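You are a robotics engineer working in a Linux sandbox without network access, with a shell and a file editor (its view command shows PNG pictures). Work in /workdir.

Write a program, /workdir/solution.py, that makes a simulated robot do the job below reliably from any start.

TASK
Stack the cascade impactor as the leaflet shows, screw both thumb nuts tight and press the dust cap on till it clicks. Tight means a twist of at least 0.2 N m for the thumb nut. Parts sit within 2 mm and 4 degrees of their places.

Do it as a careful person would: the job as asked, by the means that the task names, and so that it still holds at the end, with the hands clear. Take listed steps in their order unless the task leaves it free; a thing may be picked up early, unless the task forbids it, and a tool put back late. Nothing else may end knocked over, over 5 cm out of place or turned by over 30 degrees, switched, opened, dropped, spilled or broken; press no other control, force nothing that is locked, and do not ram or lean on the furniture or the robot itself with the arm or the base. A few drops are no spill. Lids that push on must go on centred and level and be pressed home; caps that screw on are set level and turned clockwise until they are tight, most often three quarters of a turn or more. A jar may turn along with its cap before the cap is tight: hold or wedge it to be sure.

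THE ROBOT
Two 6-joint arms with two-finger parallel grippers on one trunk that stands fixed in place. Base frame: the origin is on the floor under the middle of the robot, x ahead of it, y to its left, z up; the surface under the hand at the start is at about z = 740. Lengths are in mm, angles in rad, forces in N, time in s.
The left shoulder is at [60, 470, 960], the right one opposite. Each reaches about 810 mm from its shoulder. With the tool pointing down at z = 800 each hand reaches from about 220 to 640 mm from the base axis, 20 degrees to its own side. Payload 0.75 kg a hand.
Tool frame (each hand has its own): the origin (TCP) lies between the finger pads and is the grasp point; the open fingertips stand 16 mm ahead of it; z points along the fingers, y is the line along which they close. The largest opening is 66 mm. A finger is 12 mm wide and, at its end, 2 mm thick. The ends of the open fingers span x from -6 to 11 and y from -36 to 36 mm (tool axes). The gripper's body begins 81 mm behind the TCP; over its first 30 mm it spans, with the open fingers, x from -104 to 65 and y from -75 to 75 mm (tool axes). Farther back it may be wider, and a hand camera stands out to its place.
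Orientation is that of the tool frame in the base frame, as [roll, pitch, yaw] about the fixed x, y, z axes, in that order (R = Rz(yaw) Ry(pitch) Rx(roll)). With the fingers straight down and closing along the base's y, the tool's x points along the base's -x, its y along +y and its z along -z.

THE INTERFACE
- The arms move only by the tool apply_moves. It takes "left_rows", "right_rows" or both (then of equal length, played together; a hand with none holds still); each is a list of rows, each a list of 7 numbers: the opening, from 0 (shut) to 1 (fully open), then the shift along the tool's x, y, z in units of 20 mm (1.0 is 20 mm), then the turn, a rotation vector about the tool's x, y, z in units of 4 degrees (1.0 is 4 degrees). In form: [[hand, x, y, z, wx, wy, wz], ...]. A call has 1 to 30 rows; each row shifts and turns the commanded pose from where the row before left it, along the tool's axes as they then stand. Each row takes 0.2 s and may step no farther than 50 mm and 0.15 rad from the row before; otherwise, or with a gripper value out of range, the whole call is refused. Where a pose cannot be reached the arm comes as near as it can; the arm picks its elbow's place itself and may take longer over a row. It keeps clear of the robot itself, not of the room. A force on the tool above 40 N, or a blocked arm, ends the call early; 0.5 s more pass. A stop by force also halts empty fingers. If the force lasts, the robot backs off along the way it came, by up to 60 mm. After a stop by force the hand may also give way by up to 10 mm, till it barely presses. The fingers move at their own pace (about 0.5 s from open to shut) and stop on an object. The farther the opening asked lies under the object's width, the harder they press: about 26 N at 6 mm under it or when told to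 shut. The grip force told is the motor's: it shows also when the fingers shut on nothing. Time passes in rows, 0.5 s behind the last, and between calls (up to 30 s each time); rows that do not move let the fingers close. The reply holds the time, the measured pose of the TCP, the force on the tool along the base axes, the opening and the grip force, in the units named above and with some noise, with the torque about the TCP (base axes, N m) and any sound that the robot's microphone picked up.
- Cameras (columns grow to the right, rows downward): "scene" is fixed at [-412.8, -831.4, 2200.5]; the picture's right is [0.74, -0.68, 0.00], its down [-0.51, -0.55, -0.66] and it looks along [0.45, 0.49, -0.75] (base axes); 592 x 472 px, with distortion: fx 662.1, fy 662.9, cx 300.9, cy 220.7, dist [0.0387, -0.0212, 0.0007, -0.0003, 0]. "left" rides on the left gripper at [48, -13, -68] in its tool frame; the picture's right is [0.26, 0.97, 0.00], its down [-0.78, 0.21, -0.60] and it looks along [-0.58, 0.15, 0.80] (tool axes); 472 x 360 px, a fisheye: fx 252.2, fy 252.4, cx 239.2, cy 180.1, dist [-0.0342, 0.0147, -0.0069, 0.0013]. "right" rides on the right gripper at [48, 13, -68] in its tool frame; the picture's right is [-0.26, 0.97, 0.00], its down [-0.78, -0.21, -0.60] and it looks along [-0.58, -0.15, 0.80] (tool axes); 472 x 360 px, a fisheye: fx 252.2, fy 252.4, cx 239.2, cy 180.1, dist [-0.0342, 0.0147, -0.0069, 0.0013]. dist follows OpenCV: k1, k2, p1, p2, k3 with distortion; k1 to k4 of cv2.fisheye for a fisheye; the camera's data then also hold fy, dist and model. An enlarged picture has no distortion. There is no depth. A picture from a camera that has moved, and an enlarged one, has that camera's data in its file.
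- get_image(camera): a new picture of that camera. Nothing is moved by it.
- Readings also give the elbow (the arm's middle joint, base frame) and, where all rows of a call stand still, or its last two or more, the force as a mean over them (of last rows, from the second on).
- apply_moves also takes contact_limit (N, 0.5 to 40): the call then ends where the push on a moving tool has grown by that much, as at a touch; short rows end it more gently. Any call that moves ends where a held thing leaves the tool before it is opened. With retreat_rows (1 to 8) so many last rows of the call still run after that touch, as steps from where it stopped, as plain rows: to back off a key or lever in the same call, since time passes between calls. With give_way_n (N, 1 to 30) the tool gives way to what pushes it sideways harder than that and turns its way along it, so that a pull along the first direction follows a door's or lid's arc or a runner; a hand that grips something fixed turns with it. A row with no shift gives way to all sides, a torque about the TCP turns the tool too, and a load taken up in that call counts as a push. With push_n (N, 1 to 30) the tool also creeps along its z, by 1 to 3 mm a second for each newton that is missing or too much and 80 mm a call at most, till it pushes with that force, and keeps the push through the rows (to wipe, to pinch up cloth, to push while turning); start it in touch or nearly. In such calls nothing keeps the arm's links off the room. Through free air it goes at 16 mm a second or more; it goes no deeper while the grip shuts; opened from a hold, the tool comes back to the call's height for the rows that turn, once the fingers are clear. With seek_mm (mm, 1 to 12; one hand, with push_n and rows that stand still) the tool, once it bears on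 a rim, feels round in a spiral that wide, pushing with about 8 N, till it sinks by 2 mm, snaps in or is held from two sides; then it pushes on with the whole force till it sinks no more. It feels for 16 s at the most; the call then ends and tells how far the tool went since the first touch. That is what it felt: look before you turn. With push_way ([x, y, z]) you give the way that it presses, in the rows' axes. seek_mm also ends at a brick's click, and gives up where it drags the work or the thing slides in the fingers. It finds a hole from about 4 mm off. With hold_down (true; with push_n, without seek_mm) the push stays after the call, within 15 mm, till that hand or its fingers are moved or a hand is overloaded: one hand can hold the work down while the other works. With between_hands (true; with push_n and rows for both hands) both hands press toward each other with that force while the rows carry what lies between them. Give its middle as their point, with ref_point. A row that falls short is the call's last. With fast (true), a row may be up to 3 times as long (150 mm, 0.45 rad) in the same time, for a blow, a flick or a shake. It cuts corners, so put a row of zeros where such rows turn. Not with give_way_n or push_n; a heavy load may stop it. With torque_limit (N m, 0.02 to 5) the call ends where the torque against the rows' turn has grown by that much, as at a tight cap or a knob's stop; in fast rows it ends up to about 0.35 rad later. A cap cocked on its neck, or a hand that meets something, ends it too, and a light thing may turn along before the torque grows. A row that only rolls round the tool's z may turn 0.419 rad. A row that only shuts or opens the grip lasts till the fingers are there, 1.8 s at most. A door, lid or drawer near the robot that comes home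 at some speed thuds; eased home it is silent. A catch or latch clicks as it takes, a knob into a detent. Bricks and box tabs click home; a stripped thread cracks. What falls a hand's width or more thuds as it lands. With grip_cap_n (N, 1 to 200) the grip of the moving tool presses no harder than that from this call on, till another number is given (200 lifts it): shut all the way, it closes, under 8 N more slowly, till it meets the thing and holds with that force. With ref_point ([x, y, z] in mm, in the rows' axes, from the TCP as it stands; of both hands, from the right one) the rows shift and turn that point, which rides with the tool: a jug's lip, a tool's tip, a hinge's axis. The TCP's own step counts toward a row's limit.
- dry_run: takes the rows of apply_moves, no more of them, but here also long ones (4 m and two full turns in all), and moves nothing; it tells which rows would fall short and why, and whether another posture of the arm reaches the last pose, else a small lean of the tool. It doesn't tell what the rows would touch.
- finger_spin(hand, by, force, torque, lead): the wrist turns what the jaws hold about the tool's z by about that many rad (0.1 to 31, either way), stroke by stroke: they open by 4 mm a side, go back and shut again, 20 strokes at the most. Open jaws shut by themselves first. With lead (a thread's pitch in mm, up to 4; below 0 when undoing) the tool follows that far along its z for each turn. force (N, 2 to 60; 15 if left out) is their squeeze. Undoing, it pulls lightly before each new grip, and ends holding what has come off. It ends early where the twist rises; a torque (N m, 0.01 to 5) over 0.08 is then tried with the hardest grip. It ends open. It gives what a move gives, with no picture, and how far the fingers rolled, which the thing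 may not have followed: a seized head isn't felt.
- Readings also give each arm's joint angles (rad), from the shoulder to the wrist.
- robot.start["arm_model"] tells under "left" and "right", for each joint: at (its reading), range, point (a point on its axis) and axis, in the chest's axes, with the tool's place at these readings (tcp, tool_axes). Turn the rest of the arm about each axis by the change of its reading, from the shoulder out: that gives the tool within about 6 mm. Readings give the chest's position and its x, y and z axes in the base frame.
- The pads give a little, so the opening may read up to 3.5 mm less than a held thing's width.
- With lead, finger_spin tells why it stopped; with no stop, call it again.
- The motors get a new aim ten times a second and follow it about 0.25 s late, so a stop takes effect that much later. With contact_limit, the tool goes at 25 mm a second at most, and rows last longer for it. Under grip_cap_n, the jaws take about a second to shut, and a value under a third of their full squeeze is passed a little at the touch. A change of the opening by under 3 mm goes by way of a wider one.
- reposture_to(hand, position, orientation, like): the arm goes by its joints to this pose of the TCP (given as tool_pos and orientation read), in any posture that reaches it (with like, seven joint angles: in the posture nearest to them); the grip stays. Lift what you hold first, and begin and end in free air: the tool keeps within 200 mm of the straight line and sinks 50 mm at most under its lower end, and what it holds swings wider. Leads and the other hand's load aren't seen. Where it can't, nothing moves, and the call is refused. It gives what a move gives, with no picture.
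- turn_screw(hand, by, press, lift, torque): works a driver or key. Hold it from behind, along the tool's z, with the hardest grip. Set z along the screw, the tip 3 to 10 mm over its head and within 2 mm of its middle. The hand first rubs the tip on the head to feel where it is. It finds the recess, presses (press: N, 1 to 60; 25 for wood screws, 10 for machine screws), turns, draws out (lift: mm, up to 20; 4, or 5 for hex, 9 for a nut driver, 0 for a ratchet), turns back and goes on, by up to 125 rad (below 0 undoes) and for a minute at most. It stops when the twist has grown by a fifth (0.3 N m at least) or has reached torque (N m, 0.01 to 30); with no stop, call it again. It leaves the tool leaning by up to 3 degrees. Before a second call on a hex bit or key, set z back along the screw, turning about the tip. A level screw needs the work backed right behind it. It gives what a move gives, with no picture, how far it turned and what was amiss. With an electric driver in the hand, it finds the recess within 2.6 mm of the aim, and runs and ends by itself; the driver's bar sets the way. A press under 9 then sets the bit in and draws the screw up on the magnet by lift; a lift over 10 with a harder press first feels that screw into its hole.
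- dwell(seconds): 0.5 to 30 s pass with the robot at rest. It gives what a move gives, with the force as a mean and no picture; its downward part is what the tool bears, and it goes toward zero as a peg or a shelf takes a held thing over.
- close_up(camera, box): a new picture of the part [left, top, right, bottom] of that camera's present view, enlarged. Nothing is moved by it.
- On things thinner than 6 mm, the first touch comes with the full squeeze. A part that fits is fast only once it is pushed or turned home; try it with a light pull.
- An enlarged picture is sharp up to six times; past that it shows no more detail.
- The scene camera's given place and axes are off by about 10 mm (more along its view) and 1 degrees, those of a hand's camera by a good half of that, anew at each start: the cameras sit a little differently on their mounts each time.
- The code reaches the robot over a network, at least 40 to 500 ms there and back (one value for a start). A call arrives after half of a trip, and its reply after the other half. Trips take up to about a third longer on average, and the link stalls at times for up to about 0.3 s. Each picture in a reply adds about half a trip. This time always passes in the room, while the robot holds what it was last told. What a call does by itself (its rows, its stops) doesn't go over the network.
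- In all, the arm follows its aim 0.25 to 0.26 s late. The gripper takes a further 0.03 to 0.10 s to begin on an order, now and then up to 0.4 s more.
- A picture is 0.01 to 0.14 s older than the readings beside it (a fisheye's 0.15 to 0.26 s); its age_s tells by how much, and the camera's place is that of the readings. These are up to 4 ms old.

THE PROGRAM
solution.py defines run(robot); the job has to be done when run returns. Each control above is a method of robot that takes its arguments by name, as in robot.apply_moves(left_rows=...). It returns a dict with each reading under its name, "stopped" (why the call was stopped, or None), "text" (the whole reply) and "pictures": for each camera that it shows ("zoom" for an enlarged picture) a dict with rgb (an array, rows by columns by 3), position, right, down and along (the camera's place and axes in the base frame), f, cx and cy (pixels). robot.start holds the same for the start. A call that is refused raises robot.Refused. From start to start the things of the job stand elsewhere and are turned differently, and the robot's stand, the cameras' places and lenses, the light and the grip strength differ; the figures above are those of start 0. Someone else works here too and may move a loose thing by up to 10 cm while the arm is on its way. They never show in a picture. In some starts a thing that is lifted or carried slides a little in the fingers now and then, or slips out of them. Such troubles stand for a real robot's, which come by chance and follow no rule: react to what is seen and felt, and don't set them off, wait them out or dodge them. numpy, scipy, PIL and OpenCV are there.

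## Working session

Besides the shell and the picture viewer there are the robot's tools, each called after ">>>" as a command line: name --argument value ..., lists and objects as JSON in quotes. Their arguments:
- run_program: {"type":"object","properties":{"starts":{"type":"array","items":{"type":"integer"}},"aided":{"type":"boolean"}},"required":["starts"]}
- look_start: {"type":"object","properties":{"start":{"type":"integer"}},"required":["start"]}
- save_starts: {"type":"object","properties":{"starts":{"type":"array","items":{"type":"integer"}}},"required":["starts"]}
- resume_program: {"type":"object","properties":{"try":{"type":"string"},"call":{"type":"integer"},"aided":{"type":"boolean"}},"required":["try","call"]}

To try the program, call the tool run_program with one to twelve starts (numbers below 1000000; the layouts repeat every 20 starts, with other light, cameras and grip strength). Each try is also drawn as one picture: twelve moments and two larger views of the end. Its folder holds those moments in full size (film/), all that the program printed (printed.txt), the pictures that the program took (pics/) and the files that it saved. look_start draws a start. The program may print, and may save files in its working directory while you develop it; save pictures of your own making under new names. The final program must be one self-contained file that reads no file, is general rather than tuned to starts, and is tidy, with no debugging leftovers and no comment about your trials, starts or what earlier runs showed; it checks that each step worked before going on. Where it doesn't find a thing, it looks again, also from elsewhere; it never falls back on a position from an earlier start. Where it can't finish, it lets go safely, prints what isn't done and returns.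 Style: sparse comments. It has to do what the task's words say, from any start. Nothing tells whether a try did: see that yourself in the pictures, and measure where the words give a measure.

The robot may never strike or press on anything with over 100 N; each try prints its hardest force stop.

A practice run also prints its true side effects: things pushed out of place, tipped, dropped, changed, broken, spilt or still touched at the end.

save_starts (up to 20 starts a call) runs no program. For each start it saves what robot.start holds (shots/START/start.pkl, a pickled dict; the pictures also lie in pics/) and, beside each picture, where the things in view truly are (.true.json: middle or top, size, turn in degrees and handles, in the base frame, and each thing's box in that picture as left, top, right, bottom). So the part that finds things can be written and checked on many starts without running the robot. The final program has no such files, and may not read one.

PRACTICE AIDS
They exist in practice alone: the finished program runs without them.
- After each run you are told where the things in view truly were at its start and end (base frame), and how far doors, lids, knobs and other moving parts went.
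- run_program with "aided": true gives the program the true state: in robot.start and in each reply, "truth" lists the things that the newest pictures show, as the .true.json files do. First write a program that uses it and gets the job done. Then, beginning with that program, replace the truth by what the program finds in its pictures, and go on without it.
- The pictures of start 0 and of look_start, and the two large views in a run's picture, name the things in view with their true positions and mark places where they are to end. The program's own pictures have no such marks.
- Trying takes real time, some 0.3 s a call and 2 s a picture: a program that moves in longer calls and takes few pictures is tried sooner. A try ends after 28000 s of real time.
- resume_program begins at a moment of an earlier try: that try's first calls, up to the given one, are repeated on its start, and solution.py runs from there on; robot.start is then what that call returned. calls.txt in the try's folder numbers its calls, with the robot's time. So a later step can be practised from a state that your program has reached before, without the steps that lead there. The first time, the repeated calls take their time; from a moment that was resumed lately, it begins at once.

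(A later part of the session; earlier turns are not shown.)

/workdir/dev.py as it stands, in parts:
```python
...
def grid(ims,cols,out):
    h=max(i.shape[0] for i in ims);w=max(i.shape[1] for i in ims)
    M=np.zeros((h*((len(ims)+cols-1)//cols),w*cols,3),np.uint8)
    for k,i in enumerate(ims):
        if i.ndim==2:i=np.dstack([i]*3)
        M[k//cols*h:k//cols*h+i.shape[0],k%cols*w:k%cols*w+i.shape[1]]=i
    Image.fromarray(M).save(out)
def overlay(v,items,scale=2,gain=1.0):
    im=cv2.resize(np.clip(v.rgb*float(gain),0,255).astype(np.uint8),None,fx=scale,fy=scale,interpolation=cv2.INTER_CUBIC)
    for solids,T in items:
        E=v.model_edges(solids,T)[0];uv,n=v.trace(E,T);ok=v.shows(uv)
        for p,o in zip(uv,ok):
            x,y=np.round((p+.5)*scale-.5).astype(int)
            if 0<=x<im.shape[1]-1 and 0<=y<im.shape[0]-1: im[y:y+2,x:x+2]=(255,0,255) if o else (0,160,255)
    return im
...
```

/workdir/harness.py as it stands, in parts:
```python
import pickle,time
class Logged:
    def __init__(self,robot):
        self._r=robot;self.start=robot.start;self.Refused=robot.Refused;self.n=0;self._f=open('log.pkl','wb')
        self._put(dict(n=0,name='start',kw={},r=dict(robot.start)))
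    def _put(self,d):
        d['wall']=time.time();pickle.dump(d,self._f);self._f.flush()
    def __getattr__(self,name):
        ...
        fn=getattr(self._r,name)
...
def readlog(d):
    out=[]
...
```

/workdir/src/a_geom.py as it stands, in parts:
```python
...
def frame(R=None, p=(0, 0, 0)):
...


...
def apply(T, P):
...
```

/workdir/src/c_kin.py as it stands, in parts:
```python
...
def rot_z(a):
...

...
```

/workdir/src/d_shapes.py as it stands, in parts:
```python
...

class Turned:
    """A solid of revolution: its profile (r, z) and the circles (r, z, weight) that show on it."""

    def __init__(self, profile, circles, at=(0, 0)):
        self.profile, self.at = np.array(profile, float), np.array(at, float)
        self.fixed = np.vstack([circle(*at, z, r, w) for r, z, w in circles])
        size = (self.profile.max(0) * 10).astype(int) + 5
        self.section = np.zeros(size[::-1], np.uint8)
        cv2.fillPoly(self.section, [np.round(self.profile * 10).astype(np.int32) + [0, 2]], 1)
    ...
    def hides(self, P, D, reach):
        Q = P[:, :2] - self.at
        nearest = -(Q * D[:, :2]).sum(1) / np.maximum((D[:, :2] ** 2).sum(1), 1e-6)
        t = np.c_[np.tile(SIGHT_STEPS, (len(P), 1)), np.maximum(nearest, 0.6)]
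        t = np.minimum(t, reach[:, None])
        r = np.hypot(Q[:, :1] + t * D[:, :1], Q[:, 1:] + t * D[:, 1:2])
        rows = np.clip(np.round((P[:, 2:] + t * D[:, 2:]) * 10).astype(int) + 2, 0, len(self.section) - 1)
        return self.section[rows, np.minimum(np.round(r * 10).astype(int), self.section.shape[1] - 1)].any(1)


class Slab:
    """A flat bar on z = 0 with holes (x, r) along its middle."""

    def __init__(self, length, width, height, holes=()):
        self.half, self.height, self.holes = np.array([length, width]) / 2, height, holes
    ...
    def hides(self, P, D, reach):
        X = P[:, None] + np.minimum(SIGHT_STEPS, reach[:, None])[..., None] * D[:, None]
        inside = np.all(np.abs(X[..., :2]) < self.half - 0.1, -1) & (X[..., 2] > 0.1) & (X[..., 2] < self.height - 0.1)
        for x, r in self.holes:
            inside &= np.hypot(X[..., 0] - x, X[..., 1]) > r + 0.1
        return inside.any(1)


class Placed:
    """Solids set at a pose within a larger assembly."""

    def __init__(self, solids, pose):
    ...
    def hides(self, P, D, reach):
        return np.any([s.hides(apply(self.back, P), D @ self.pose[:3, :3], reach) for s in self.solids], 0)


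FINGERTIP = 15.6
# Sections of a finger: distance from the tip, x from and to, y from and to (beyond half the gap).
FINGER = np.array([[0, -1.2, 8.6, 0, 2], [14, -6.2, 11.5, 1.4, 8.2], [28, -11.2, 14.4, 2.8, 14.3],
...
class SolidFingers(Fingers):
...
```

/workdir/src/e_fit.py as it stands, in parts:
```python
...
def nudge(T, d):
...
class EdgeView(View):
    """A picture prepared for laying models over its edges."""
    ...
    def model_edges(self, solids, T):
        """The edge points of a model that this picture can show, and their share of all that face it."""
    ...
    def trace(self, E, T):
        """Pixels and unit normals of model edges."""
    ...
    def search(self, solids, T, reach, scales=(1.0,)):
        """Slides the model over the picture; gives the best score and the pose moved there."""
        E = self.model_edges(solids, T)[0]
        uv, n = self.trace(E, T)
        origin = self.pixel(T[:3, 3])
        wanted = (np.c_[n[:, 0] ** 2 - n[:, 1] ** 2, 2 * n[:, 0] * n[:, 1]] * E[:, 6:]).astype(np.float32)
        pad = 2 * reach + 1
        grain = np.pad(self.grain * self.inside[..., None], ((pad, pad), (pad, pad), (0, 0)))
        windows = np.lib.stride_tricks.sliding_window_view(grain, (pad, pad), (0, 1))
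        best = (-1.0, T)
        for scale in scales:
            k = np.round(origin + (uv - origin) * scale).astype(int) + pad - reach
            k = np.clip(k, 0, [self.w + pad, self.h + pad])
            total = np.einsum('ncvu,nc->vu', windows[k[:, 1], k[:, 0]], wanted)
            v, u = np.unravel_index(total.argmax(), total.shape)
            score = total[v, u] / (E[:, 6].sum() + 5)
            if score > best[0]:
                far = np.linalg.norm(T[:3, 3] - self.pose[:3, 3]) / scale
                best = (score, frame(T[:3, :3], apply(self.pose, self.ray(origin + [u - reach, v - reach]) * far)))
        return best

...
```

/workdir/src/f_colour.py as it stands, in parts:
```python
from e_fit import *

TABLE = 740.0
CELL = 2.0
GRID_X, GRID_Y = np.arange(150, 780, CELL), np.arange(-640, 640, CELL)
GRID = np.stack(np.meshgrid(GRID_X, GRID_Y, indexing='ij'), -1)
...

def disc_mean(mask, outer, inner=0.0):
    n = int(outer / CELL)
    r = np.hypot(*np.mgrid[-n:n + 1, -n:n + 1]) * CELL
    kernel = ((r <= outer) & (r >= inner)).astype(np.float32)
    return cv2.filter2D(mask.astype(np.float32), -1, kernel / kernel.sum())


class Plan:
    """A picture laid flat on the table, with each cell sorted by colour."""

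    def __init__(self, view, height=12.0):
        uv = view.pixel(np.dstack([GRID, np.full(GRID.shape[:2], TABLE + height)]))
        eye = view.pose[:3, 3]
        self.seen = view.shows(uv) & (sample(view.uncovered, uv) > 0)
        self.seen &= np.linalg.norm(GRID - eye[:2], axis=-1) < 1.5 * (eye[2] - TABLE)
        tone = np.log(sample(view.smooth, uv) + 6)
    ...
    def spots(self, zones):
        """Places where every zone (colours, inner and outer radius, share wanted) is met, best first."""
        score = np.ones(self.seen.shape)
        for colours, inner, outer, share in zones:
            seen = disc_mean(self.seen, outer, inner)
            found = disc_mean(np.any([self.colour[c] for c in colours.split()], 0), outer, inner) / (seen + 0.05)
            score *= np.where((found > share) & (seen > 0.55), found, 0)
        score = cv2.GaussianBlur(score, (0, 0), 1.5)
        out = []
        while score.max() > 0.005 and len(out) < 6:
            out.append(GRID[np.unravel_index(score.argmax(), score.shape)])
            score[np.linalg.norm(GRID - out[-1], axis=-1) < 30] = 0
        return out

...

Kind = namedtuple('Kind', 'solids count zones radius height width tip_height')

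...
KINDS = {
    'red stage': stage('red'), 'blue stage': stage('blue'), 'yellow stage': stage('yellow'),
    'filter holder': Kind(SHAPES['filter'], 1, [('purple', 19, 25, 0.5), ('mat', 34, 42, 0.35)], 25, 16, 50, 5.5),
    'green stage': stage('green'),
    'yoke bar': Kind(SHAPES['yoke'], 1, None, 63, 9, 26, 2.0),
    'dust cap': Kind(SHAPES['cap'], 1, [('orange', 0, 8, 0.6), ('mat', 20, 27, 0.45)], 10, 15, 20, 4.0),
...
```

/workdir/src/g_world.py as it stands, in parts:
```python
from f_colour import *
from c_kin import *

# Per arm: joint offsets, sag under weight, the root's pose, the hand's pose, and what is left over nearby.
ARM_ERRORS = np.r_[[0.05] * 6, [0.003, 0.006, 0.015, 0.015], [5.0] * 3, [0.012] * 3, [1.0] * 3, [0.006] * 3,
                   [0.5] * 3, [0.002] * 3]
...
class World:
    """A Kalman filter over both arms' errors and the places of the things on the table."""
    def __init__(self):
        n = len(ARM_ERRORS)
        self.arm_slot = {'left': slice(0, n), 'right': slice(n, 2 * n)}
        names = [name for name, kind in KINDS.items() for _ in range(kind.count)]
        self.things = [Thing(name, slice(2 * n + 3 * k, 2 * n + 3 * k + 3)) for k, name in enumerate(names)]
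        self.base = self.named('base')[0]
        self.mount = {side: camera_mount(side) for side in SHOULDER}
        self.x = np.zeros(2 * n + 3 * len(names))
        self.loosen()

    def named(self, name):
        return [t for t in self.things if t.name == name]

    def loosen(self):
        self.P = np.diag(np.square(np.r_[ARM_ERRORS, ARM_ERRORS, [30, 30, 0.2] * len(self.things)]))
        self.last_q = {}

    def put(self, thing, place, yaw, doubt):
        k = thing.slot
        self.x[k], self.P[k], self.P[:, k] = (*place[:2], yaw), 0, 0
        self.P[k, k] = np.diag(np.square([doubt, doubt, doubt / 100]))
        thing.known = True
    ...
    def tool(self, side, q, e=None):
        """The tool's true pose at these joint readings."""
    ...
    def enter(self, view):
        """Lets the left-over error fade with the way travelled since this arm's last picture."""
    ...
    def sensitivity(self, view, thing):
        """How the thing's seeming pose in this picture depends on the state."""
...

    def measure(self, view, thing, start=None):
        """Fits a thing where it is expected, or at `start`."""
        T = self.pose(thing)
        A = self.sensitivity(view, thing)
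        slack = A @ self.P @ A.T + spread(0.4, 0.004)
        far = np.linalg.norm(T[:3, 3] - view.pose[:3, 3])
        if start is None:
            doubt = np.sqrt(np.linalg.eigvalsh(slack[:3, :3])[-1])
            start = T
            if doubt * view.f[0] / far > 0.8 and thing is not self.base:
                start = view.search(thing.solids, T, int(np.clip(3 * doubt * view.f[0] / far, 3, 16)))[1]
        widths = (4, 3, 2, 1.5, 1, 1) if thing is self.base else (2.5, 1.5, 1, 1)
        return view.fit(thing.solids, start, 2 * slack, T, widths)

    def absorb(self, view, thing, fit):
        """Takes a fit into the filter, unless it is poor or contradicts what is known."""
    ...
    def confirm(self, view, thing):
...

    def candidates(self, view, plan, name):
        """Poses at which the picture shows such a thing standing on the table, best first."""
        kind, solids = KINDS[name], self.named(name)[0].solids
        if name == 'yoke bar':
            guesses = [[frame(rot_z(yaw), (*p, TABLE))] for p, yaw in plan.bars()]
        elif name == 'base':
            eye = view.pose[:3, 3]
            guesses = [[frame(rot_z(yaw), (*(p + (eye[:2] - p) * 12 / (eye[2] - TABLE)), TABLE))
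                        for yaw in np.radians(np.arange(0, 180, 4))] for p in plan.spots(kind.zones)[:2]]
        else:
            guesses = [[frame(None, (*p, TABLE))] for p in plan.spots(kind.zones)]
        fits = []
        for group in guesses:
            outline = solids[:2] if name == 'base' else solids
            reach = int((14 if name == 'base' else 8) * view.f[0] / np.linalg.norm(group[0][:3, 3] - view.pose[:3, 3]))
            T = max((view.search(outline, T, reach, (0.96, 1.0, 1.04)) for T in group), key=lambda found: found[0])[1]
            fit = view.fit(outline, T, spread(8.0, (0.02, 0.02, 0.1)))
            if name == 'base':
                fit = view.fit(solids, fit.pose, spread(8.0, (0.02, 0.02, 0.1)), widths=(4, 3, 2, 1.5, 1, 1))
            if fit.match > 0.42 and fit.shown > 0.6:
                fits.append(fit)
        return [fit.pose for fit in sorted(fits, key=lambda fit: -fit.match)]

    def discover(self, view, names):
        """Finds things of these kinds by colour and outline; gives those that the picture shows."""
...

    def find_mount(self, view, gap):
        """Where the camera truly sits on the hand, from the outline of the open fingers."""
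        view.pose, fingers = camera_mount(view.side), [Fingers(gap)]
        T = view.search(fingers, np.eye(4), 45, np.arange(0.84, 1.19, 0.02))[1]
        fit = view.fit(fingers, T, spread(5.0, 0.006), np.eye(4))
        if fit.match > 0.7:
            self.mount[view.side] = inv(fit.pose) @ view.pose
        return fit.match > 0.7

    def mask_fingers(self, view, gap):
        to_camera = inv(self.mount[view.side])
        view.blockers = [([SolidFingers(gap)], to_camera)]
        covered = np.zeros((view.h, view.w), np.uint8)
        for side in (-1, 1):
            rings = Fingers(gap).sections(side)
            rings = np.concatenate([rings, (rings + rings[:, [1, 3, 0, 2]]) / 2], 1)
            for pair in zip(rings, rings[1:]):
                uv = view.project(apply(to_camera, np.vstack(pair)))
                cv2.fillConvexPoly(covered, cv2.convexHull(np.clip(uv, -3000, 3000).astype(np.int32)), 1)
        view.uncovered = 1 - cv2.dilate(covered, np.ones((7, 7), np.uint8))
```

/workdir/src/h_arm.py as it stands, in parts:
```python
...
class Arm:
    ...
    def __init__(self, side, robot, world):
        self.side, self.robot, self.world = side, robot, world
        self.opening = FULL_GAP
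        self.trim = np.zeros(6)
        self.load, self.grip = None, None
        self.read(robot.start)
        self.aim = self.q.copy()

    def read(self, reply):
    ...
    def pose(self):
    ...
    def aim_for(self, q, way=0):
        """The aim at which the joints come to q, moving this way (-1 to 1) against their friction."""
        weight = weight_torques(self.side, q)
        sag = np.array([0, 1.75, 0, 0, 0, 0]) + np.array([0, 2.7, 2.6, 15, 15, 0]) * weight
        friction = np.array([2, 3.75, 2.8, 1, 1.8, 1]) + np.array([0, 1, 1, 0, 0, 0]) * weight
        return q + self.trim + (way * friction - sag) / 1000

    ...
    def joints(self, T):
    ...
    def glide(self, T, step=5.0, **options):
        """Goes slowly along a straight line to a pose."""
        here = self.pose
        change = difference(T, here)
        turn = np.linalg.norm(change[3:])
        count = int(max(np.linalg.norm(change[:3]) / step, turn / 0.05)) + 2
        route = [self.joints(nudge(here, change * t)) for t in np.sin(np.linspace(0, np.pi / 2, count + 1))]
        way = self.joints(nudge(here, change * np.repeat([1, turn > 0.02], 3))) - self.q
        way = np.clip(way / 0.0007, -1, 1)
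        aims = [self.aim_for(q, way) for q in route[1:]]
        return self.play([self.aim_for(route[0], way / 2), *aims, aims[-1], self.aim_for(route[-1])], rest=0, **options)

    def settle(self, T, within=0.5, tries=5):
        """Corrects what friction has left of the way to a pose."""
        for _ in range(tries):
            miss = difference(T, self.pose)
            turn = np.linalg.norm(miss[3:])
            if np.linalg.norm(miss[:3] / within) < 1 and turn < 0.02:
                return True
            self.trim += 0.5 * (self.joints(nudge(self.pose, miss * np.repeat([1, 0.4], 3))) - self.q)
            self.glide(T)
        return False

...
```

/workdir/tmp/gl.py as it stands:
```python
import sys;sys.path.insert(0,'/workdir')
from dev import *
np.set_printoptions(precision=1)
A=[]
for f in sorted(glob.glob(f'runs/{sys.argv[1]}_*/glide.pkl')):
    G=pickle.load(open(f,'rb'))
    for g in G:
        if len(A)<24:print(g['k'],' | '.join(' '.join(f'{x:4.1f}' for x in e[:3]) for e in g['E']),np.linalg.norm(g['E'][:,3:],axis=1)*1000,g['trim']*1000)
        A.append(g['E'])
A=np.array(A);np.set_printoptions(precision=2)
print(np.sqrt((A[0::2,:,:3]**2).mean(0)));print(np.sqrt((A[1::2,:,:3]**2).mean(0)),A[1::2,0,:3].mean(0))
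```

```bash
cd /workdir && python3 tmp/gl.py 008
```

```text
0 -0.8 -0.5  1.4 |  0.8 -0.6  1.7 |  0.4  0.5 -0.0 |  0.7  0.3  0.3 |  0.7  0.3  0.3 [2.9 3.4 1.9 5.2 5.2] [ 0.5  4.   0.6 -2.6 -1.4  4.9]
1  0.4 -0.2  0.3 |  0.1  0.0 -0.0 |  0.1  0.0 -0.0 |  0.1  0.0 -0.0 |  0.5  0.0  0.2 [4.  3.4 3.4 3.4 2.9] [ 0.3  3.8  1.2 -2.2 -2.1  4.7]
2  0.6 -0.4 -1.3 | -0.1  0.4 -0.7 | -0.9 -0.1 -0.5 | -0.5 -0.3  0.0 | -0.5 -0.3  0.3 [5.7 5.1 3.4 1.1 2.3] [ 0.   0.3 -0.1  2.5 -1.3 -1.1]
3  0.1  0.1  1.0 |  0.5  0.1  0.8 | -0.1  0.0 -0.9 |  0.2 -0.1 -0.7 |  0.4 -0.2 -0.5 [6.9 1.2 4.9 3.1 1.1] [-0.1  1.7  1.1 -0.5 -1.8  1.9]
4  0.1 -0.2 -1.8 |  0.1 -0.1 -1.2 | -0.4 -0.3  0.3 | -0.2 -0.3  0.4 | -0.0 -0.3  0.6 [6.4 3.2 4.4 1.2 3.2] [ 1.4 -2.   0.6  2.7  1.1 -0.7]
5  0.3  0.9  1.8 | -0.5  0.4 -0.3 |  0.2 -0.4 -0.0 | -0.0 -0.3 -0.1 | -0.0 -0.3 -0.0 [5.4 5.7 6.3 6.  4.6] [-0.6 -1.   2.2 -2.2 -2.9  3.4]
0  1.2  0.3  2.2 |  0.6 -0.1  0.5 |  1.1  0.2  0.6 | -0.8 -0.7  0.9 | -0.7 -0.7  0.9 [4.5 3.7 7.1 6.2 6.2] [-4.5  0.3  6.1  0.  -1.4 -3.5]
1 -1.0 -0.4 -0.6 |  0.0  0.6 -0.2 |  0.1  0.4 -0.2 |  0.1  0.3 -0.1 |  0.1  0.2  0.0 [4.2 3.8 2.8 3.4 3.4] [-3.6  1.2  2.4 -3.5  0.3  1.8]
2 -0.5 -1.1 -0.0 | -0.5 -0.7 -0.4 | -0.4 -0.8 -0.4 |  1.2  0.9 -0.4 |  1.2  0.9 -0.3 [3.7 2.6 3.5 2.6 2.6] [-0.6 -1.2  4.3 -3.3 -1.2  2.8]
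3  0.9  0.1  1.6 |  0.3  1.4 -0.6 | -0.4  0.1 -0.6 | -0.1  0.0  0.3 | -0.0  0.0  0.4 [4.2 6.  3.4 3.8 2.1] [-3.3  1.3  2.1 -0.9  1.7 -0.1]
4  0.6 -1.5 -1.7 |  0.3 -0.4 -0.7 |  0.1  0.1 -0.7 |  0.4 -0.1  0.9 |  0.4 -0.0  0.9 [4.9 4.9 4.9 2.6 2.6] [-3.8 -3.1  3.2 -0.6  5.1 -0.8]
5  0.1  0.7  1.4 |  0.2  0.5  1.5 | -0.3  0.6  0.7 | -0.4 -0.6  0.4 | -0.4 -0.7  0.5 [3.3 5.6 7.4 2.7 2.7] [-4.   0.2  4.3 -0.5  0.3 -4.5]
0 -0.7 -1.4 -2.9 |  0.5 -0.3  0.2 | -0.1  0.1 -1.2 | -0.6 -0.2  0.9 | -0.8  0.0  1.4 [9.  5.3 5.2 3.6 5.3] [-3.1 -4.7  6.6 -0.2 -0.5 -2. ]
1 -0.9  0.1 -1.2 |  0.5 -0.2  1.0 |  0.3 -0.8 -0.7 | -0.1 -0.2 -1.2 | -0.1 -0.1 -1.1 [7.3 1.3 3.4 1.9 1.9] [-2.9 -6.4  8.3  0.3 -0.9 -1.4]
2 -1.0  1.5  5.1 | -0.5  0.6 -1.4 | -0.1  0.8  1.3 | -0.0  0.0  2.1 | -0.0 -0.1  2.5 [4.3 1.9 1.1 2.1 2.1] [-3.5  1.7  2.6  1.  -2.4 -2.1]
3  0.3 -0.2  2.8 |  0.9 -0.7  1.8 |  0.4 -0.3 -1.1 | -0.3  0.7 -1.0 | -0.3  0.6 -0.8 [4.7 7.4 4.7 2.  2. ] [-4.3  0.4 10.1  1.6 -5.4 -4.1]
4  0.5  0.3 -4.3 |  0.1 -0.1  0.5 |  0.1 -0.7 -0.6 |  0.5  0.3 -0.6 |  0.1 -0.1 -0.6 [2.8 2.  1.9 2.7 2.7] [-4.5 -1.1  5.3  1.4  0.5 -4.3]
5  0.1 -0.5 -0.7 | -0.2 -0.2 -0.6 | -0.1 -0.2 -0.7 | -0.4 -0.3 -1.5 | -0.4 -0.2 -1.5 [1.3 2.  2.5 2.2 2.2] [-3.6 -2.8  4.8  0.5  1.9 -2.7]
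0 -0.4  0.3  0.4 |  0.1  0.4  0.9 | -0.3  0.1  0.2 | -0.3 -0.6 -0.1 |  0.0 -0.7 -0.0 [3.2 4.  6.7 4.  2.1] [-1.3  2.8 -1.1  0.1  0.3 -2.6]
1 -0.3 -0.6  1.2 |  2.0 -0.4  0.3 |  0.6  0.7 -0.0 | -0.2  0.8  0.5 | -0.4  0.8  0.5 [5.7 4.2 2.7 5.5 5.8] [-0.5  2.   3.7  3.  -2.2 -7.3]
2 -0.8 -0.2  0.1 | -1.0  0.1 -0.3 | -0.2 -0.0  0.2 |  0.6 -0.0  0.1 |  0.8  0.1  0.3 [2.4 3.4 2.9 1.7 2.2] [-0.3  4.   0.5  3.4 -2.6 -6.8]
3  1.5  0.3  2.5 |  0.6 -0.0 -0.3 |  0.7  0.1 -0.1 |  0.8  0.2  0.1 |  0.5  0.2  0.0 [9.3 4.4 5.5 6.9 5.9] [-0.6  4.5  5.3  7.2 -3.7 -9.6]
4 -0.2 -0.1 -1.9 |  0.0 -0.0  0.2 |  0.0 -0.0  0.2 |  0.0 -0.0  0.2 | -0.1 -0.1  0.3 [1.2 3.9 3.9 3.9 3.9] [-0.5  2.2  4.4  4.4 -2.4 -5.1]
5 -1.3 -0.5  0.1 | -0.6 -0.3 -0.8 |  0.2 -0.3  0.0 |  0.2 -0.3  0.2 |  0.2 -0.2  0.2 [2.3 3.2 3.2 3.6 3.2] [ 1.3  3.1  1.1  3.3 -2.5 -2.9]
[[0.74 1.1  1.98]
 [0.6  0.55 1.02]
 [0.47 0.5  0.6 ]
 [0.53 0.53 0.92]
 [0.52 0.55 0.97]]
[[0.62 0.81 1.68]
 [0.57 0.58 1.13]
 [0.4  0.45 0.78]
 [0.41 0.41 0.98]
 [0.39 0.38 0.97]] [0.04 0.06 0.78]
```

```bash
cd /workdir && export OMP_NUM_THREADS=1 && python3 - <<'E'
s=open('src/h_arm.py').read()
s=s.replace("self.trim = np.zeros(6)","self.trim, self.drag = np.zeros(6), np.zeros(6)\n        self.way = np.zeros(6)")
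s=s.replace("return q + self.trim + (way * friction - sag) / 1000","return q + self.trim + way * self.drag + (way * friction - sag) / 1000")
s=s.replace("        way = np.clip(way / 0.0007, -1, 1)\n","        self.way = way = np.clip(way / 0.0007, -1, 1)\n")
s=s.replace("            self.trim += 0.5 * (self.joints(nudge(self.pose, miss * np.repeat([1, 0.4], 3))) - self.q)\n",
"""            short = np.clip(self.joints(nudge(self.pose, miss * np.repeat([1, 0.4], 3))) - self.q, -0.008, 0.008)
            self.trim += 0.3 * short
            self.drag = np.clip(self.drag + 0.25 * short * self.way, -0.002, 0.006)
""")
open('src/h_arm.py','w').write(s)
E
cat > tmp/sv.py <<'E'
import sys,time;sys.path.insert(0,'/workdir')
from dev import *
from h_arm import *
from harness import *
def truth(L):
    out={}
    for d in L:
        for t in d['r'].get('truth') or []: out[(t['name'],tuple(t['centre']))]=t
    return list(out.values())
def load(s):
    d=glob.glob(f'runs/006_start{s}')[0];L=readlog(d);W=World();V=[]
    for side in SHOULDER:
        v=EdgeView(L[0]['r']['pictures'][side]);v.side=side
        if not W.find_mount(v,L[0]['r'][side+'_finger_gap']):print('no mount',side)
    for side,q,gap,n in pickle.load(open(d+'/views.pkl','rb')):
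        v=EdgeView(L[n]['r']['pictures'][side]);v.side,v.q=side,q;W.mask_fingers(v,gap);V.append(v)
    return W,V,truth(L)
def errors(W,T):
    out=[]
    for t in W.things:
        nm='jet stage' if 'stage' in t.name else 'impactor base' if t.name=='base' else t.name
        if not t.known:out.append('MISS:'+t.name);continue
        e=min(np.linalg.norm(W.x[t.slot][:2]-u['centre'][:2]) for u in T if u['name']==nm)
        out.append(f'{e:.1f}' if e<8 else f'{t.name}:{e:.0f}')
    return ' '.join(out)
if __name__=='__main__':
  for s in map(int,sys.argv[1:]):
    W,V,T=load(s);t0=time.time();cnt=[]
    for v in V:
        W.enter(v);cnt.append(len(W.discover(v,list(KINDS))))
    print(s,cnt,errors(W,T),round(time.time()-t0,1))
    for it in range(2):
        W.loosen();cnt=[]
        for v in V:
            W.enter(v);cnt.append(len(W.discover(v,list(KINDS))))
        print(s,cnt,errors(W,T),round(time.time()-t0,1))
    grid([overlay(v,[(t.solids,W.pose(t)) for t in W.things if t.known],1) for v in V],3,'tmp/a.png')
E
python3 tmp/sv.py 21 20
```

```text
21 [6, 5, 10, 9, 10, 9, 5, 4, 7, 10, 9, 5] red stage:9 5.7 3.8 filter holder:11 6.8 7.1 dust cap:9 base:9 5.1 5.7 5.5 4.3 7.5 thumb nut:231 thumb nut:264 14.1
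21 [6, 5, 10, 7, 10, 9, 5, 4, 7, 10, 9, 5] red stage:11 6.8 3.9 filter holder:11 green stage:8 7.5 dust cap:10 base:10 5.6 6.0 6.4 4.4 collection plate:9 thumb nut:231 thumb nut:263 27.9
21 [6, 5, 10, 8, 10, 9, 5, 4, 7, 10, 9, 5] red stage:11 7.1 4.1 filter holder:13 green stage:8 7.7 dust cap:10 base:11 5.8 6.2 6.6 4.6 collection plate:9 thumb nut:231 thumb nut:263 41.6
20 [8, 7, 11, 7, 7, 7, 4, 4, 7, 11, 11, 8] red stage:8 blue stage:9 5.7 filter holder:10 2.9 3.9 6.7 6.1 7.9 4.4 6.2 2.4 5.6 thumb nut:461 thumb nut:311 14.7
20 [8, 5, 11, 7, 7, 7, 6, 4, 8, 11, 11, 8] red stage:9 blue stage:11 6.9 filter holder:11 2.5 5.5 7.2 5.4 inlet cone:10 6.5 6.8 3.0 5.8 thumb nut:462 thumb nut:313 29.4
20 [8, 6, 11, 8, 8, 7, 6, 4, 9, 10, 11, 9] 7.5 blue stage:11 7.4 filter holder:10 1.8 4.7 6.1 5.8 inlet cone:10 7.3 7.2 3.4 4.9 thumb nut:462 thumb nut:315 44.4
```

View /workdir/tmp/a.png

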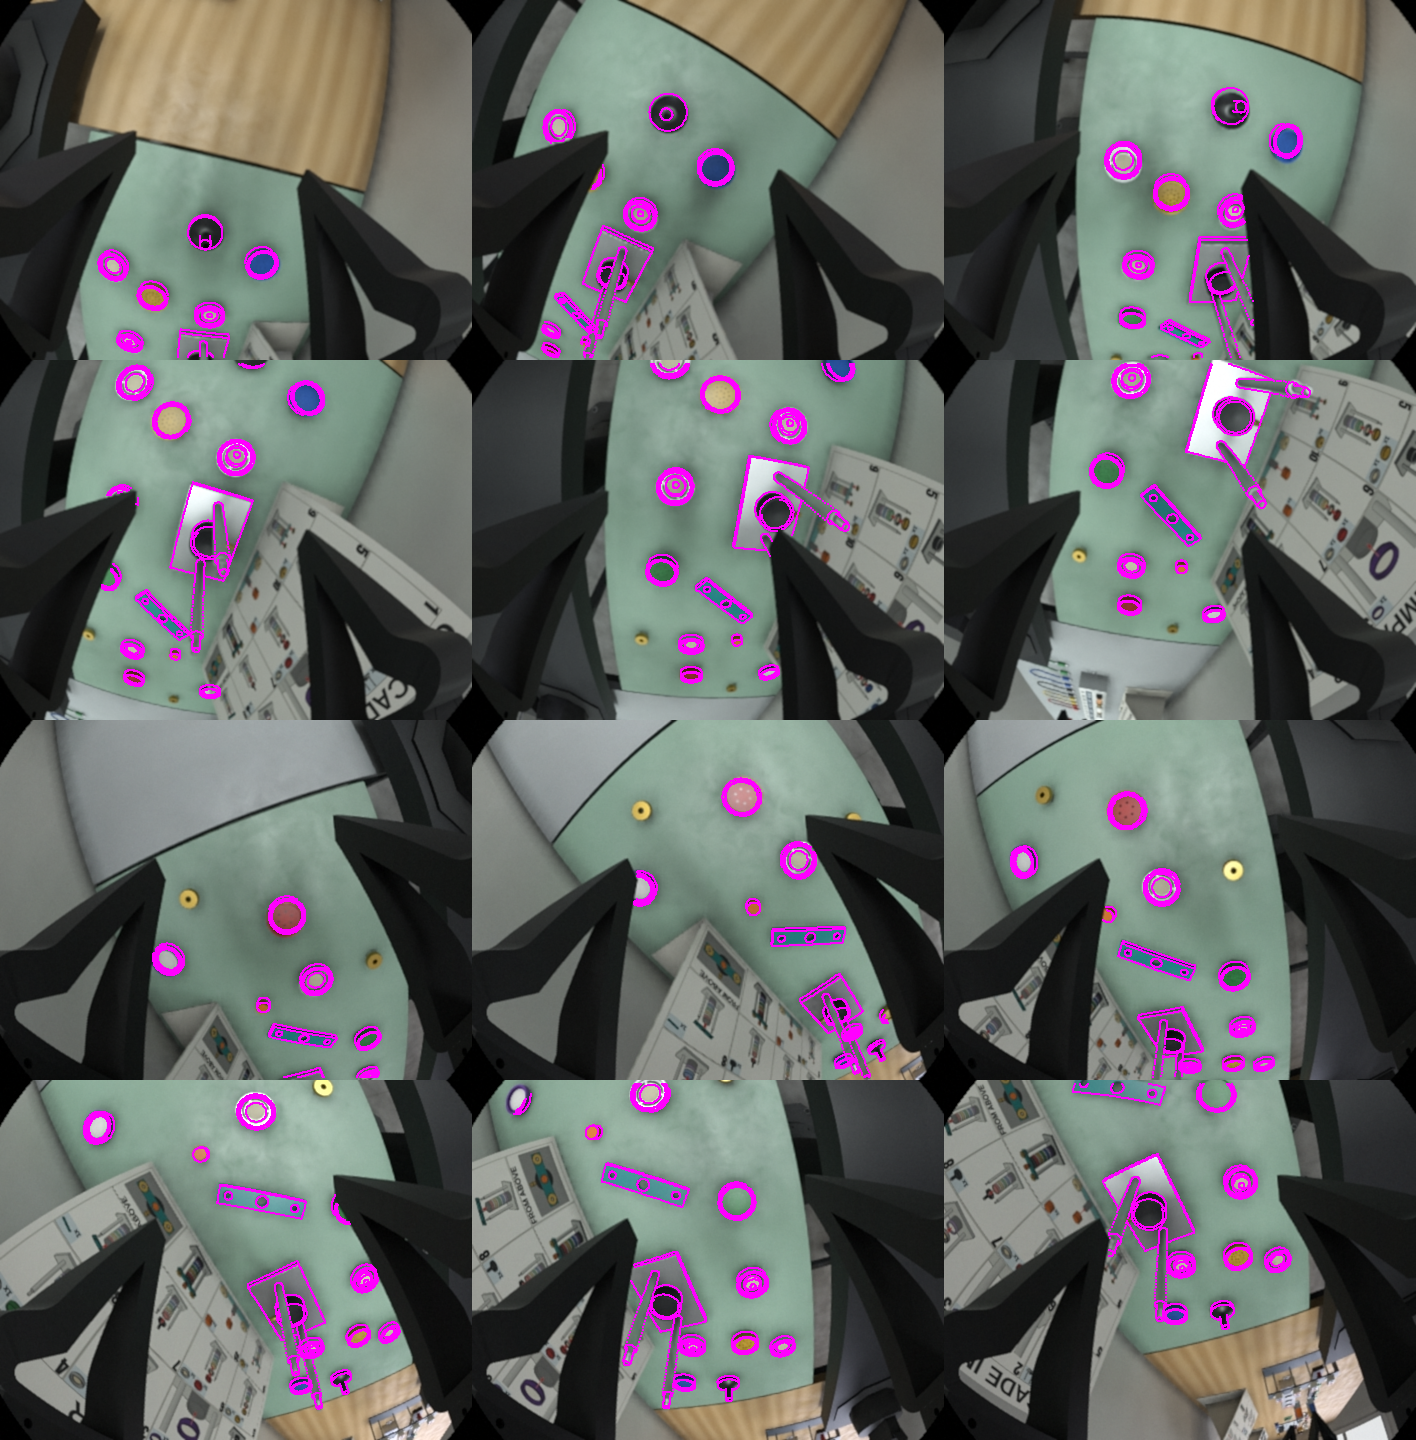

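```bash
cd /workdir && export OMP_NUM_THREADS=1 && python3 - <<'E'
s=open('src/g_world.py').read()
a=s.index('        return [fit.pose for fit in sorted(');b=s.index('    def find_mount(')
s=s[:a]+'''        return sorted(fits, key=lambda fit: -fit.match)

    def anchor(self, view):
        """Ties a picture to the parts that are alone in their colour."""
        self.enter(view)
        plan, to_camera = Plan(view), inv(view.pose)
        found = [(thing, self.candidates(view, plan, thing)) for thing in self.things if thing.name in LANDMARKS]
        for thing, fits in sorted((f for f in found if f[1]), key=lambda f: -f[1][0].match):
            T = view.pose @ to_camera @ fits[0].pose
            was_known = thing.known
            if not was_known:
                self.put(thing, T, 30.0)
            thing.known = self.absorb(view, thing, self.measure(view, thing, T)) or was_known

    def locate(self, views, things):
        """Puts each thing where most of these pictures show one of its kind that is not yet accounted for."""
        for view in views:
            view.pose = self.tool(view.side, view.q) @ self.mount[view.side]
        plans, sightings = [Plan(view) for view in views], {}
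        for thing in things:
            thing.known = False
        for thing in things:
            if thing.name not in sightings:
                sightings[thing.name] = [f for pair in zip(views, plans) for f in self.candidates(*pair, thing)]
            fits = [f for f in sightings[thing.name] if not any(self.covers(t, f.pose[:3, 3]) for t in self.on_table())]
            groups = [[g for g in fits if np.linalg.norm(g.pose[:2, 3] - f.pose[:2, 3]) < 12] for f in fits]
            if groups:
                best = max(groups, key=lambda group: sum(f.match**3 for f in group))
                self.put(thing, max(best, key=lambda f: f.match * f.information[0, 0]).pose, 5.0)
        return plans

    def survey(self, views):
        for view in views:
            self.anchor(view)
        self.leaflet = find_leaflet(self.locate(views, self.things))
        self.loosen(0.1)
        for view in views:
            self.update(view)

    def update(self, view, first=()):
        """Refines the state on the nearest things in a picture; gives those that it shows where expected."""
        self.enter(view)
        far = {t: np.linalg.norm(self.pose(t)[:3, 3] - view.pose[:3, 3]) for t in self.on_table()}
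        near = sorted((t for t in far if far[t] < 460), key=lambda t: (t not in first, far[t]))
        return [t for t in near if self.confirm(view, t)]

'''+s[b:]
s=s.replace('''    def candidates(self, view, plan, name):
        """Poses at which the picture shows such a thing standing on the table, best first."""
        kind, solids = KINDS[name], self.named(name)[0].solids
''','''    def candidates(self, view, plan, thing):
        """Fits of such a thing wherever the picture shows one standing on the table, best first."""
        name, kind, solids = thing.name, thing.kind, thing.solids
''')
s=s.replace('''    def loosen(self):
        self.P = np.diag(np.square(np.r_[ARM_ERRORS, ARM_ERRORS, [30, 30, 0.2] * len(self.things)]))
        self.last_q = {}

    def put(self, thing, place, yaw, doubt):
        k = thing.slot
        self.x[k], self.P[k], self.P[:, k] = (*place[:2], yaw), 0, 0
''','''    def on_table(self):
        return [t for t in self.things if t.known and t.loose]

    def covers(self, thing, point):
        return thing.kind.distance(apply(inv(self.pose(thing)), point)) < 5

    def loosen(self, share=1.0):
        self.P = np.diag(np.square(share * np.r_[ARM_ERRORS, ARM_ERRORS, [30, 30, 0.2] * len(self.things)]))
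        self.last_q = {}

    def put(self, thing, T, doubt):
        k = thing.slot
        self.x[k], self.P[k], self.P[:, k] = (*T[:2, 3], np.arctan2(T[1, 0], T[0, 0])), 0, 0
''')
open('src/g_world.py','w').write(s)
E
echo
```

```text
(no output)
```

```bash
cd /workdir && export OMP_NUM_THREADS=1 && python3 - <<'E'
s=open('src/d_shapes.py').read()
s=s.replace('''class Turned:''','''def beyond(*excess):
    """Signed distance from a box, given by how far a point lies beyond each pair of its faces."""
    excess = np.array(excess)
    return np.linalg.norm(np.maximum(excess, 0), axis=0) + np.minimum(excess.max(0), 0)


def distance(solids, P):
    return np.min([s.distance(P) for s in solids], 0)


class Turned:''')
s=s.replace('''self.section.shape[1] - 1)].any(1)
''','''self.section.shape[1] - 1)].any(1)

    def distance(self, P):
        r = np.linalg.norm(P[..., :2] - self.at, axis=-1)
        return np.min([beyond(r - max(r0, r1), np.abs(P[..., 2] - (z0 + z1) / 2) - (z1 - z0) / 2)
                       for (r0, z0), (r1, z1) in zip(self.profile, self.profile[1:]) if z1 > z0], 0)
''')
s=s.replace('''        return inside.any(1)
''','''        return inside.any(1)

    def distance(self, P):
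        x, y, z = np.moveaxis(np.abs(P - [0, 0, self.height / 2]), -1, 0)
        return beyond(x - self.half[0], y - self.half[1], z - self.height / 2)
''')
s=s.replace('''reach) for s in self.solids], 0)
''','''reach) for s in self.solids], 0)

    def distance(self, P):
        return distance(self.solids, apply(self.back, P))
''')
open('src/d_shapes.py','w').write(s)

s=open('src/f_colour.py').read()
s=s.replace('''Kind = namedtuple''','''def find_leaflet(plans):
    """The leaflet's pose, from the strip of mat that it hides in every picture."""
    mat = sum(p.colour['mat'] * 1.0 for p in plans) / np.clip(sum(p.seen * 1.0 for p in plans), 1, 3)
    mat = np.minimum(mat, 1).astype(np.float32)
    x, y = np.mgrid[-40:41, -125:126] * CELL
    found = []
    for yaw in np.radians(np.arange(-10, 11, 2)):
        depth, across = x * np.cos(yaw) + y * np.sin(yaw), np.abs(y * np.cos(yaw) - x * np.sin(yaw))
        under = (depth > 0) & (depth < 40) & (across < LEAFLET_HALF_WIDTH)
        around = (depth > -25) & (depth < 40) & (across < LEAFLET_HALF_WIDTH + 25)
        score = cv2.filter2D(mat, -1, (around - 3.0 * under).astype(np.float32), borderType=cv2.BORDER_CONSTANT)
        found.append((score.max(), yaw, *GRID[np.unravel_index(score.argmax(), score.shape)]))
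    _, yaw, x, y = max(found)
    return frame(rot_z(yaw), (x, y, TABLE))


Kind = namedtuple''')
s=s.replace("CELL = 2.0\n","LEAFLET_HALF_WIDTH, LEAFLET_HEIGHT, LEAFLET_LEAN = 210.0, 296.0, np.radians(15)\nCELL = 2.0\n")
s=s.replace("from e_fit import *","from e_fit import *\nfrom c_kin import *")
s+="LANDMARKS = ('red stage', 'blue stage', 'yellow stage', 'green stage', 'filter holder', 'yoke bar')\n"
open('src/f_colour.py','w').write(s)

s=open('src/g_world.py').read()
s=s.replace("from c_kin import *\n","")
s=s.replace("return thing.kind.distance(apply(inv(self.pose(thing)), point)) < 5","return distance(thing.solids, apply(inv(self.pose(thing)), (*point[:2], TABLE + 7))) < 5")
s=s.replace("self.loosen(0.1)","self.loosen()").replace("def loosen(self, share=1.0):","def loosen(self):").replace("np.square(share * np.r_","np.square(np.r_")
s=s.replace('''        T = self.pose(thing)
        A = self.sensitivity(view, thing)
        slack''','''        T = self.pose(thing)
        self.block(view, thing)
        A = self.sensitivity(view, thing)
        slack''')
s=s.replace('''    def measure(self''','''    def block(self, view, thing):
        """Tells the picture what may stand between its camera and this thing."""
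        eye, goal = view.pose[:3, 3], self.pose(thing)[:3, 3]
        line = np.linspace(eye, goal, 15)
        view.blockers = list(view.carried)
        for other in self.on_table():
            T = self.pose(other)
            low = line[line[:, 2] < TABLE + other.kind.height + 5]
            if other is not thing and np.linalg.norm(T[:2, 3] - eye[:2]) < np.linalg.norm((goal - eye)[:2]) + 30 and \\
                    np.linalg.norm(low[:, :2] - T[:2, 3], axis=1).min() < other.kind.radius + thing.kind.radius:
                view.blockers.append((other.solids, inv(view.pose) @ T))

    def measure(self''')
s=s.replace("view.blockers = [([SolidFingers(gap)], to_camera)]","view.blockers = view.carried = [([SolidFingers(gap)], to_camera)]")
s=s.replace("        name, kind, solids = thing.name, thing.kind, thing.solids\n","        name, kind, solids = thing.name, thing.kind, thing.solids\n        view.blockers = view.carried\n")
s=s.replace("        self.loosen()\n\n    def named","        self.leaflet = None\n        self.loosen()\n\n    def named")
open('src/g_world.py','w').write(s)

s=open('tmp/sv.py').read()
a=s.index("    for v in V:\n        W.enter(v);cnt");b=s.index("    grid([")
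s=s[:a]+'''    W.survey(V)
    l=[u for u in T if u['name']=='leaflet'][0]
    print(s,errors(W,T),round(time.time()-t0,1),'leaflet',(W.leaflet[:2,3]-l['centre'][:2]+[57.5,0]).round(),round(np.degrees(np.arcsin(W.leaflet[1,0]))-l['yaw']-90))
'''+s[b:]
s=s.replace("e<8","e<15")
open('tmp/sv.py','w').write(s)
E
(python3 tmp/sv.py 20 21 22 23 24 > tmp/o1.txt 2>&1 &  python3 -m cProfile -o tmp/prof tmp/sv.py 25 26 27 28 29; wait); cat tmp/o1.txt; python3 -c "
import pstats;pstats.Stats('tmp/prof').sort_stats('tottime').print_stats(12)" | tail -18 | cut -c1-150
```

```text
25 6.3 8.4 6.0 7.8 6.8 6.0 8.7 7.8 7.8 5.1 3.5 5.8 7.7 5.2 7.4 20.0 leaflet [ 4. -6.] 0
26 5.9 12.5 4.8 7.6 6.1 6.2 7.4 7.4 4.4 4.5 5.9 7.8 4.5 8.3 10.3 20.5 leaflet [ 8. -7.] 1
27 9.3 6.3 6.1 7.2 9.2 3.1 5.7 7.1 3.6 6.3 4.7 8.8 5.2 7.6 6.2 21.1 leaflet [2. 4.] 0
28 10.1 13.5 9.3 12.6 9.0 7.0 12.8 9.9 11.0 8.1 6.3 11.0 11.9 8.9 8.5 19.2 leaflet [ 4. 20.] 0
29 0.4 11.5 11.7 3.2 0.6 4.0 2.3 4.1 2.5 6.2 4.9 8.1 1.0 2.1 1.0 19.4 leaflet [-4.  2.] 0
20 2.4 4.5 2.5 3.8 1.5 1.9 1.7 2.1 3.5 2.1 2.8 3.4 0.6 1.0 3.3 18.5 leaflet [ 2. 10.] -1
21 13.3 10.8 8.9 9.9 10.8 6.9 11.9 8.9 8.9 9.7 10.6 7.2 4.4 8.3 8.5 18.5 leaflet [4. 4.] 0
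22 7.1 5.7 2.9 6.0 9.7 3.2 6.0 5.1 6.7 3.7 3.4 1.9 5.4 8.7 10.1 17.9 leaflet [2. 6.] 0
23 red stage:15 blue stage:19 10.0 filter holder:20 green stage:23 10.2 dust cap:21 13.1 10.7 collection plate:18 14.7 11.3 9.6 thumb nut:25 thumb nut:16 19.0 leaflet [8. 3.] -1
24 5.1 4.8 6.0 6.3 4.0 2.9 4.2 5.8 4.6 6.0 6.7 4.3 11.1 5.3 4.9 19.2 leaflet [4. 2.] 0
   Ordered by: internal time
   List reduced from 2508 to 12 due to restriction <12>

   ncalls  tottime  percall  cumtime  percall filename:lineno(function)
     4855   30.864    0.006   30.864    0.006 {filter2D}
   562887   11.979    0.000   11.979    0.000 {method 'reduce' of 'numpy.ufunc' objects}
    19408   10.065    0.001   10.065    0.001 {built-in method numpy._core._multiarray_umath.c_einsum}
      197    5.266    0.027    5.266    0.027 {method 'encode' of 'ImagingEncoder' objects}
     6570    5.175    0.001   31.748    0.005 /workdir/src/e_fit.py:67(search)
    11659    3.518    0.000    5.907    0.001 /workdir/src/d_shapes.py:141(hides)
      120    3.103    0.026    7.952    0.066 /workdir/src/f_colour.py:25(__init__)
    12956    3.033    0.000    4.468    0.000 /workdir/src/d_shapes.py:51(hides)
    75619    2.614    0.000    2.626    0.000 /workdir/src/b_cam.py:18(project)
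     6632    2.493    0.000    3.822    0.001 /workdir/src/d_shapes.py:82(hides)
      900    2.487    0.003   39.497    0.044 /workdir/src/f_colour.py:45(spots)
    46636    1.991    0.000    1.991    0.000 {built-in method numpy._core._multiarray_umath.interp}
```

```bash
cd /workdir && export OMP_NUM_THREADS=1 && python3 - <<'E'
s=open('src/f_colour.py').read()
a=s.index('def disc_mean');b=s.index('class Plan')
s=s[:a]+s[b:]
a=s.index('        score = np.ones(self.seen.shape)');b=s.index('        score = cv2.GaussianBlur(score')
s=s[:a]+'''        masks = [np.any([self.colour[c] for c in zone[0].split()], 0) for zone in zones]
        reach = int(zones[0][2] / CELL) * 2 + 1
        score = 1.0 * (cv2.blur(masks[0] * 1.0, (reach, reach)) > 0.1)
        for mask, (_, inner, outer, share) in zip(masks, zones):
            k = np.arange(60)
            radii = np.sqrt(np.linspace(inner**2, outer**2, len(k))) / CELL
            i, j = np.nonzero(score)
            probes = (np.clip(i[:, None] + np.round(radii * np.cos(2.4 * k)).astype(int), 0, len(GRID_X) - 1),
                      np.clip(j[:, None] + np.round(radii * np.sin(2.4 * k)).astype(int), 0, len(GRID_Y) - 1))
            seen = self.seen[probes].mean(1)
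            found = mask[probes].mean(1) / (seen + 0.05)
            score[i, j] *= np.where((found > share) & (seen > 0.55), found, 0)
'''+s[b:]
open('src/f_colour.py','w').write(s)
s=open('src/e_fit.py').read()
s=s.replace("        E = self.model_edges(solids, T)[0]\n        uv, n = self.trace(E, T)\n        origin","        E = self.model_edges(solids, T)[0]\n        E = E[::len(E) // 150 + 1]\n        uv, n = self.trace(E, T)\n        origin")
open('src/e_fit.py','w').write(s)
s=open('tmp/sv.py').read()
a=s.index('def errors');b=s.index("if __name__")
s=s[:a]+'''def errors(W,T):
    out=[];A=[];B=[];N=[]
    for t in W.things:
        nm='jet stage' if 'stage' in t.name else 'impactor base' if t.name=='base' else t.name
        if not t.known:out.append('MISS:'+t.name);continue
        if not t.loose:continue
        A.append(W.x[t.slot][:2]);B.append(min((u['centre'][:2] for u in T if u['name']==nm),key=lambda c:np.linalg.norm(A[-1]-c)));N.append(t.name)
    a=np.array(A)@[1,1j];b=np.array(B)@[1,1j];z=((b-b.mean())*np.conj(a-a.mean())).sum()/(abs(a-a.mean())**2).sum()
    r=abs((a-a.mean())*z/abs(z)+b.mean()-b)
    out+=[f'{e:.1f}' if e<4 else f'{n}:{e:.0f}' for e,n in zip(r,N)]
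    return ' '.join(out)+f' shift {abs(a.mean()-b.mean()):.0f} rot {np.angle(z)*1000:.0f} scale {abs(z):.3f}'
'''+s[b:]
s=s.replace("    grid([","    if len(sys.argv)==2:grid([")
open('tmp/sv.py','w').write(s)
E
(python3 tmp/sv.py 20 21 22 23 24 > tmp/o1.txt 2>&1 &  python3 tmp/sv.py 25 26 27 28 29; wait); cat tmp/o1.txt
```

```text
25 2.5 1.8 2.0 1.0 1.4 0.4 2.3 1.3 1.3 0.7 0.7 0.4 1.1 0.5 1.7 shift 5 rot 9 scale 0.996 11.4 leaflet [  6. -12.] 0
26 3.8 blue stage:7 3.0 2.7 1.2 0.9 1.2 1.3 2.3 2.1 0.8 2.0 3.3 2.2 thumb nut:4 shift 6 rot -1 scale 0.991 11.0 leaflet [ 6. -9.] 1
27 2.9 2.3 1.3 1.2 3.2 1.1 1.1 0.5 1.7 0.6 1.5 2.0 2.0 1.6 2.4 shift 2 rot -11 scale 0.993 11.1 leaflet [-0.  2.] 0
28 0.7 2.1 1.4 1.7 1.9 0.7 2.7 1.5 1.5 0.7 1.4 0.4 1.5 0.4 2.5 shift 10 rot -18 scale 0.995 11.5 leaflet [-4. 16.] 2
29 1.8 blue stage:4 3.9 1.8 1.1 1.5 1.1 1.4 1.3 0.6 0.4 2.1 2.1 1.7 1.9 shift 3 rot -14 scale 0.991 12.3 leaflet [-4.  2.] 0
20 3.4 3.0 1.7 2.4 0.3 1.2 1.3 1.1 2.3 0.4 2.2 2.2 0.3 0.9 2.9 shift 1 rot -6 scale 0.993 11.3 leaflet [ 2. 10.] -1
21 red stage:5 3.5 yellow stage:6 3.7 2.6 0.3 4.0 2.3 2.9 2.4 1.8 2.8 collection plate:6 1.0 1.4 shift 9 rot 8 scale 0.988 10.4 leaflet [2. 4.] 0
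22 1.5 2.0 0.5 1.2 1.6 0.6 1.5 1.9 1.6 0.8 0.8 1.0 2.2 0.7 0.5 shift 5 rot -3 scale 1.000 10.6 leaflet [2. 4.] 0
23 1.8 blue stage:5 yellow stage:7 filter holder:4 green stage:7 2.0 3.8 1.9 3.0 1.1 3.9 1.4 2.0 2.4 thumb nut:6 shift 11 rot 10 scale 0.983 11.1 leaflet [6. 3.] -1
24 1.2 2.3 yellow stage:6 2.9 3.6 1.9 2.7 0.8 0.6 2.1 3.1 3.5 collection plate:7 2.0 2.1 shift 5 rot 12 scale 0.988 12.5 leaflet [4. 2.] 0
```

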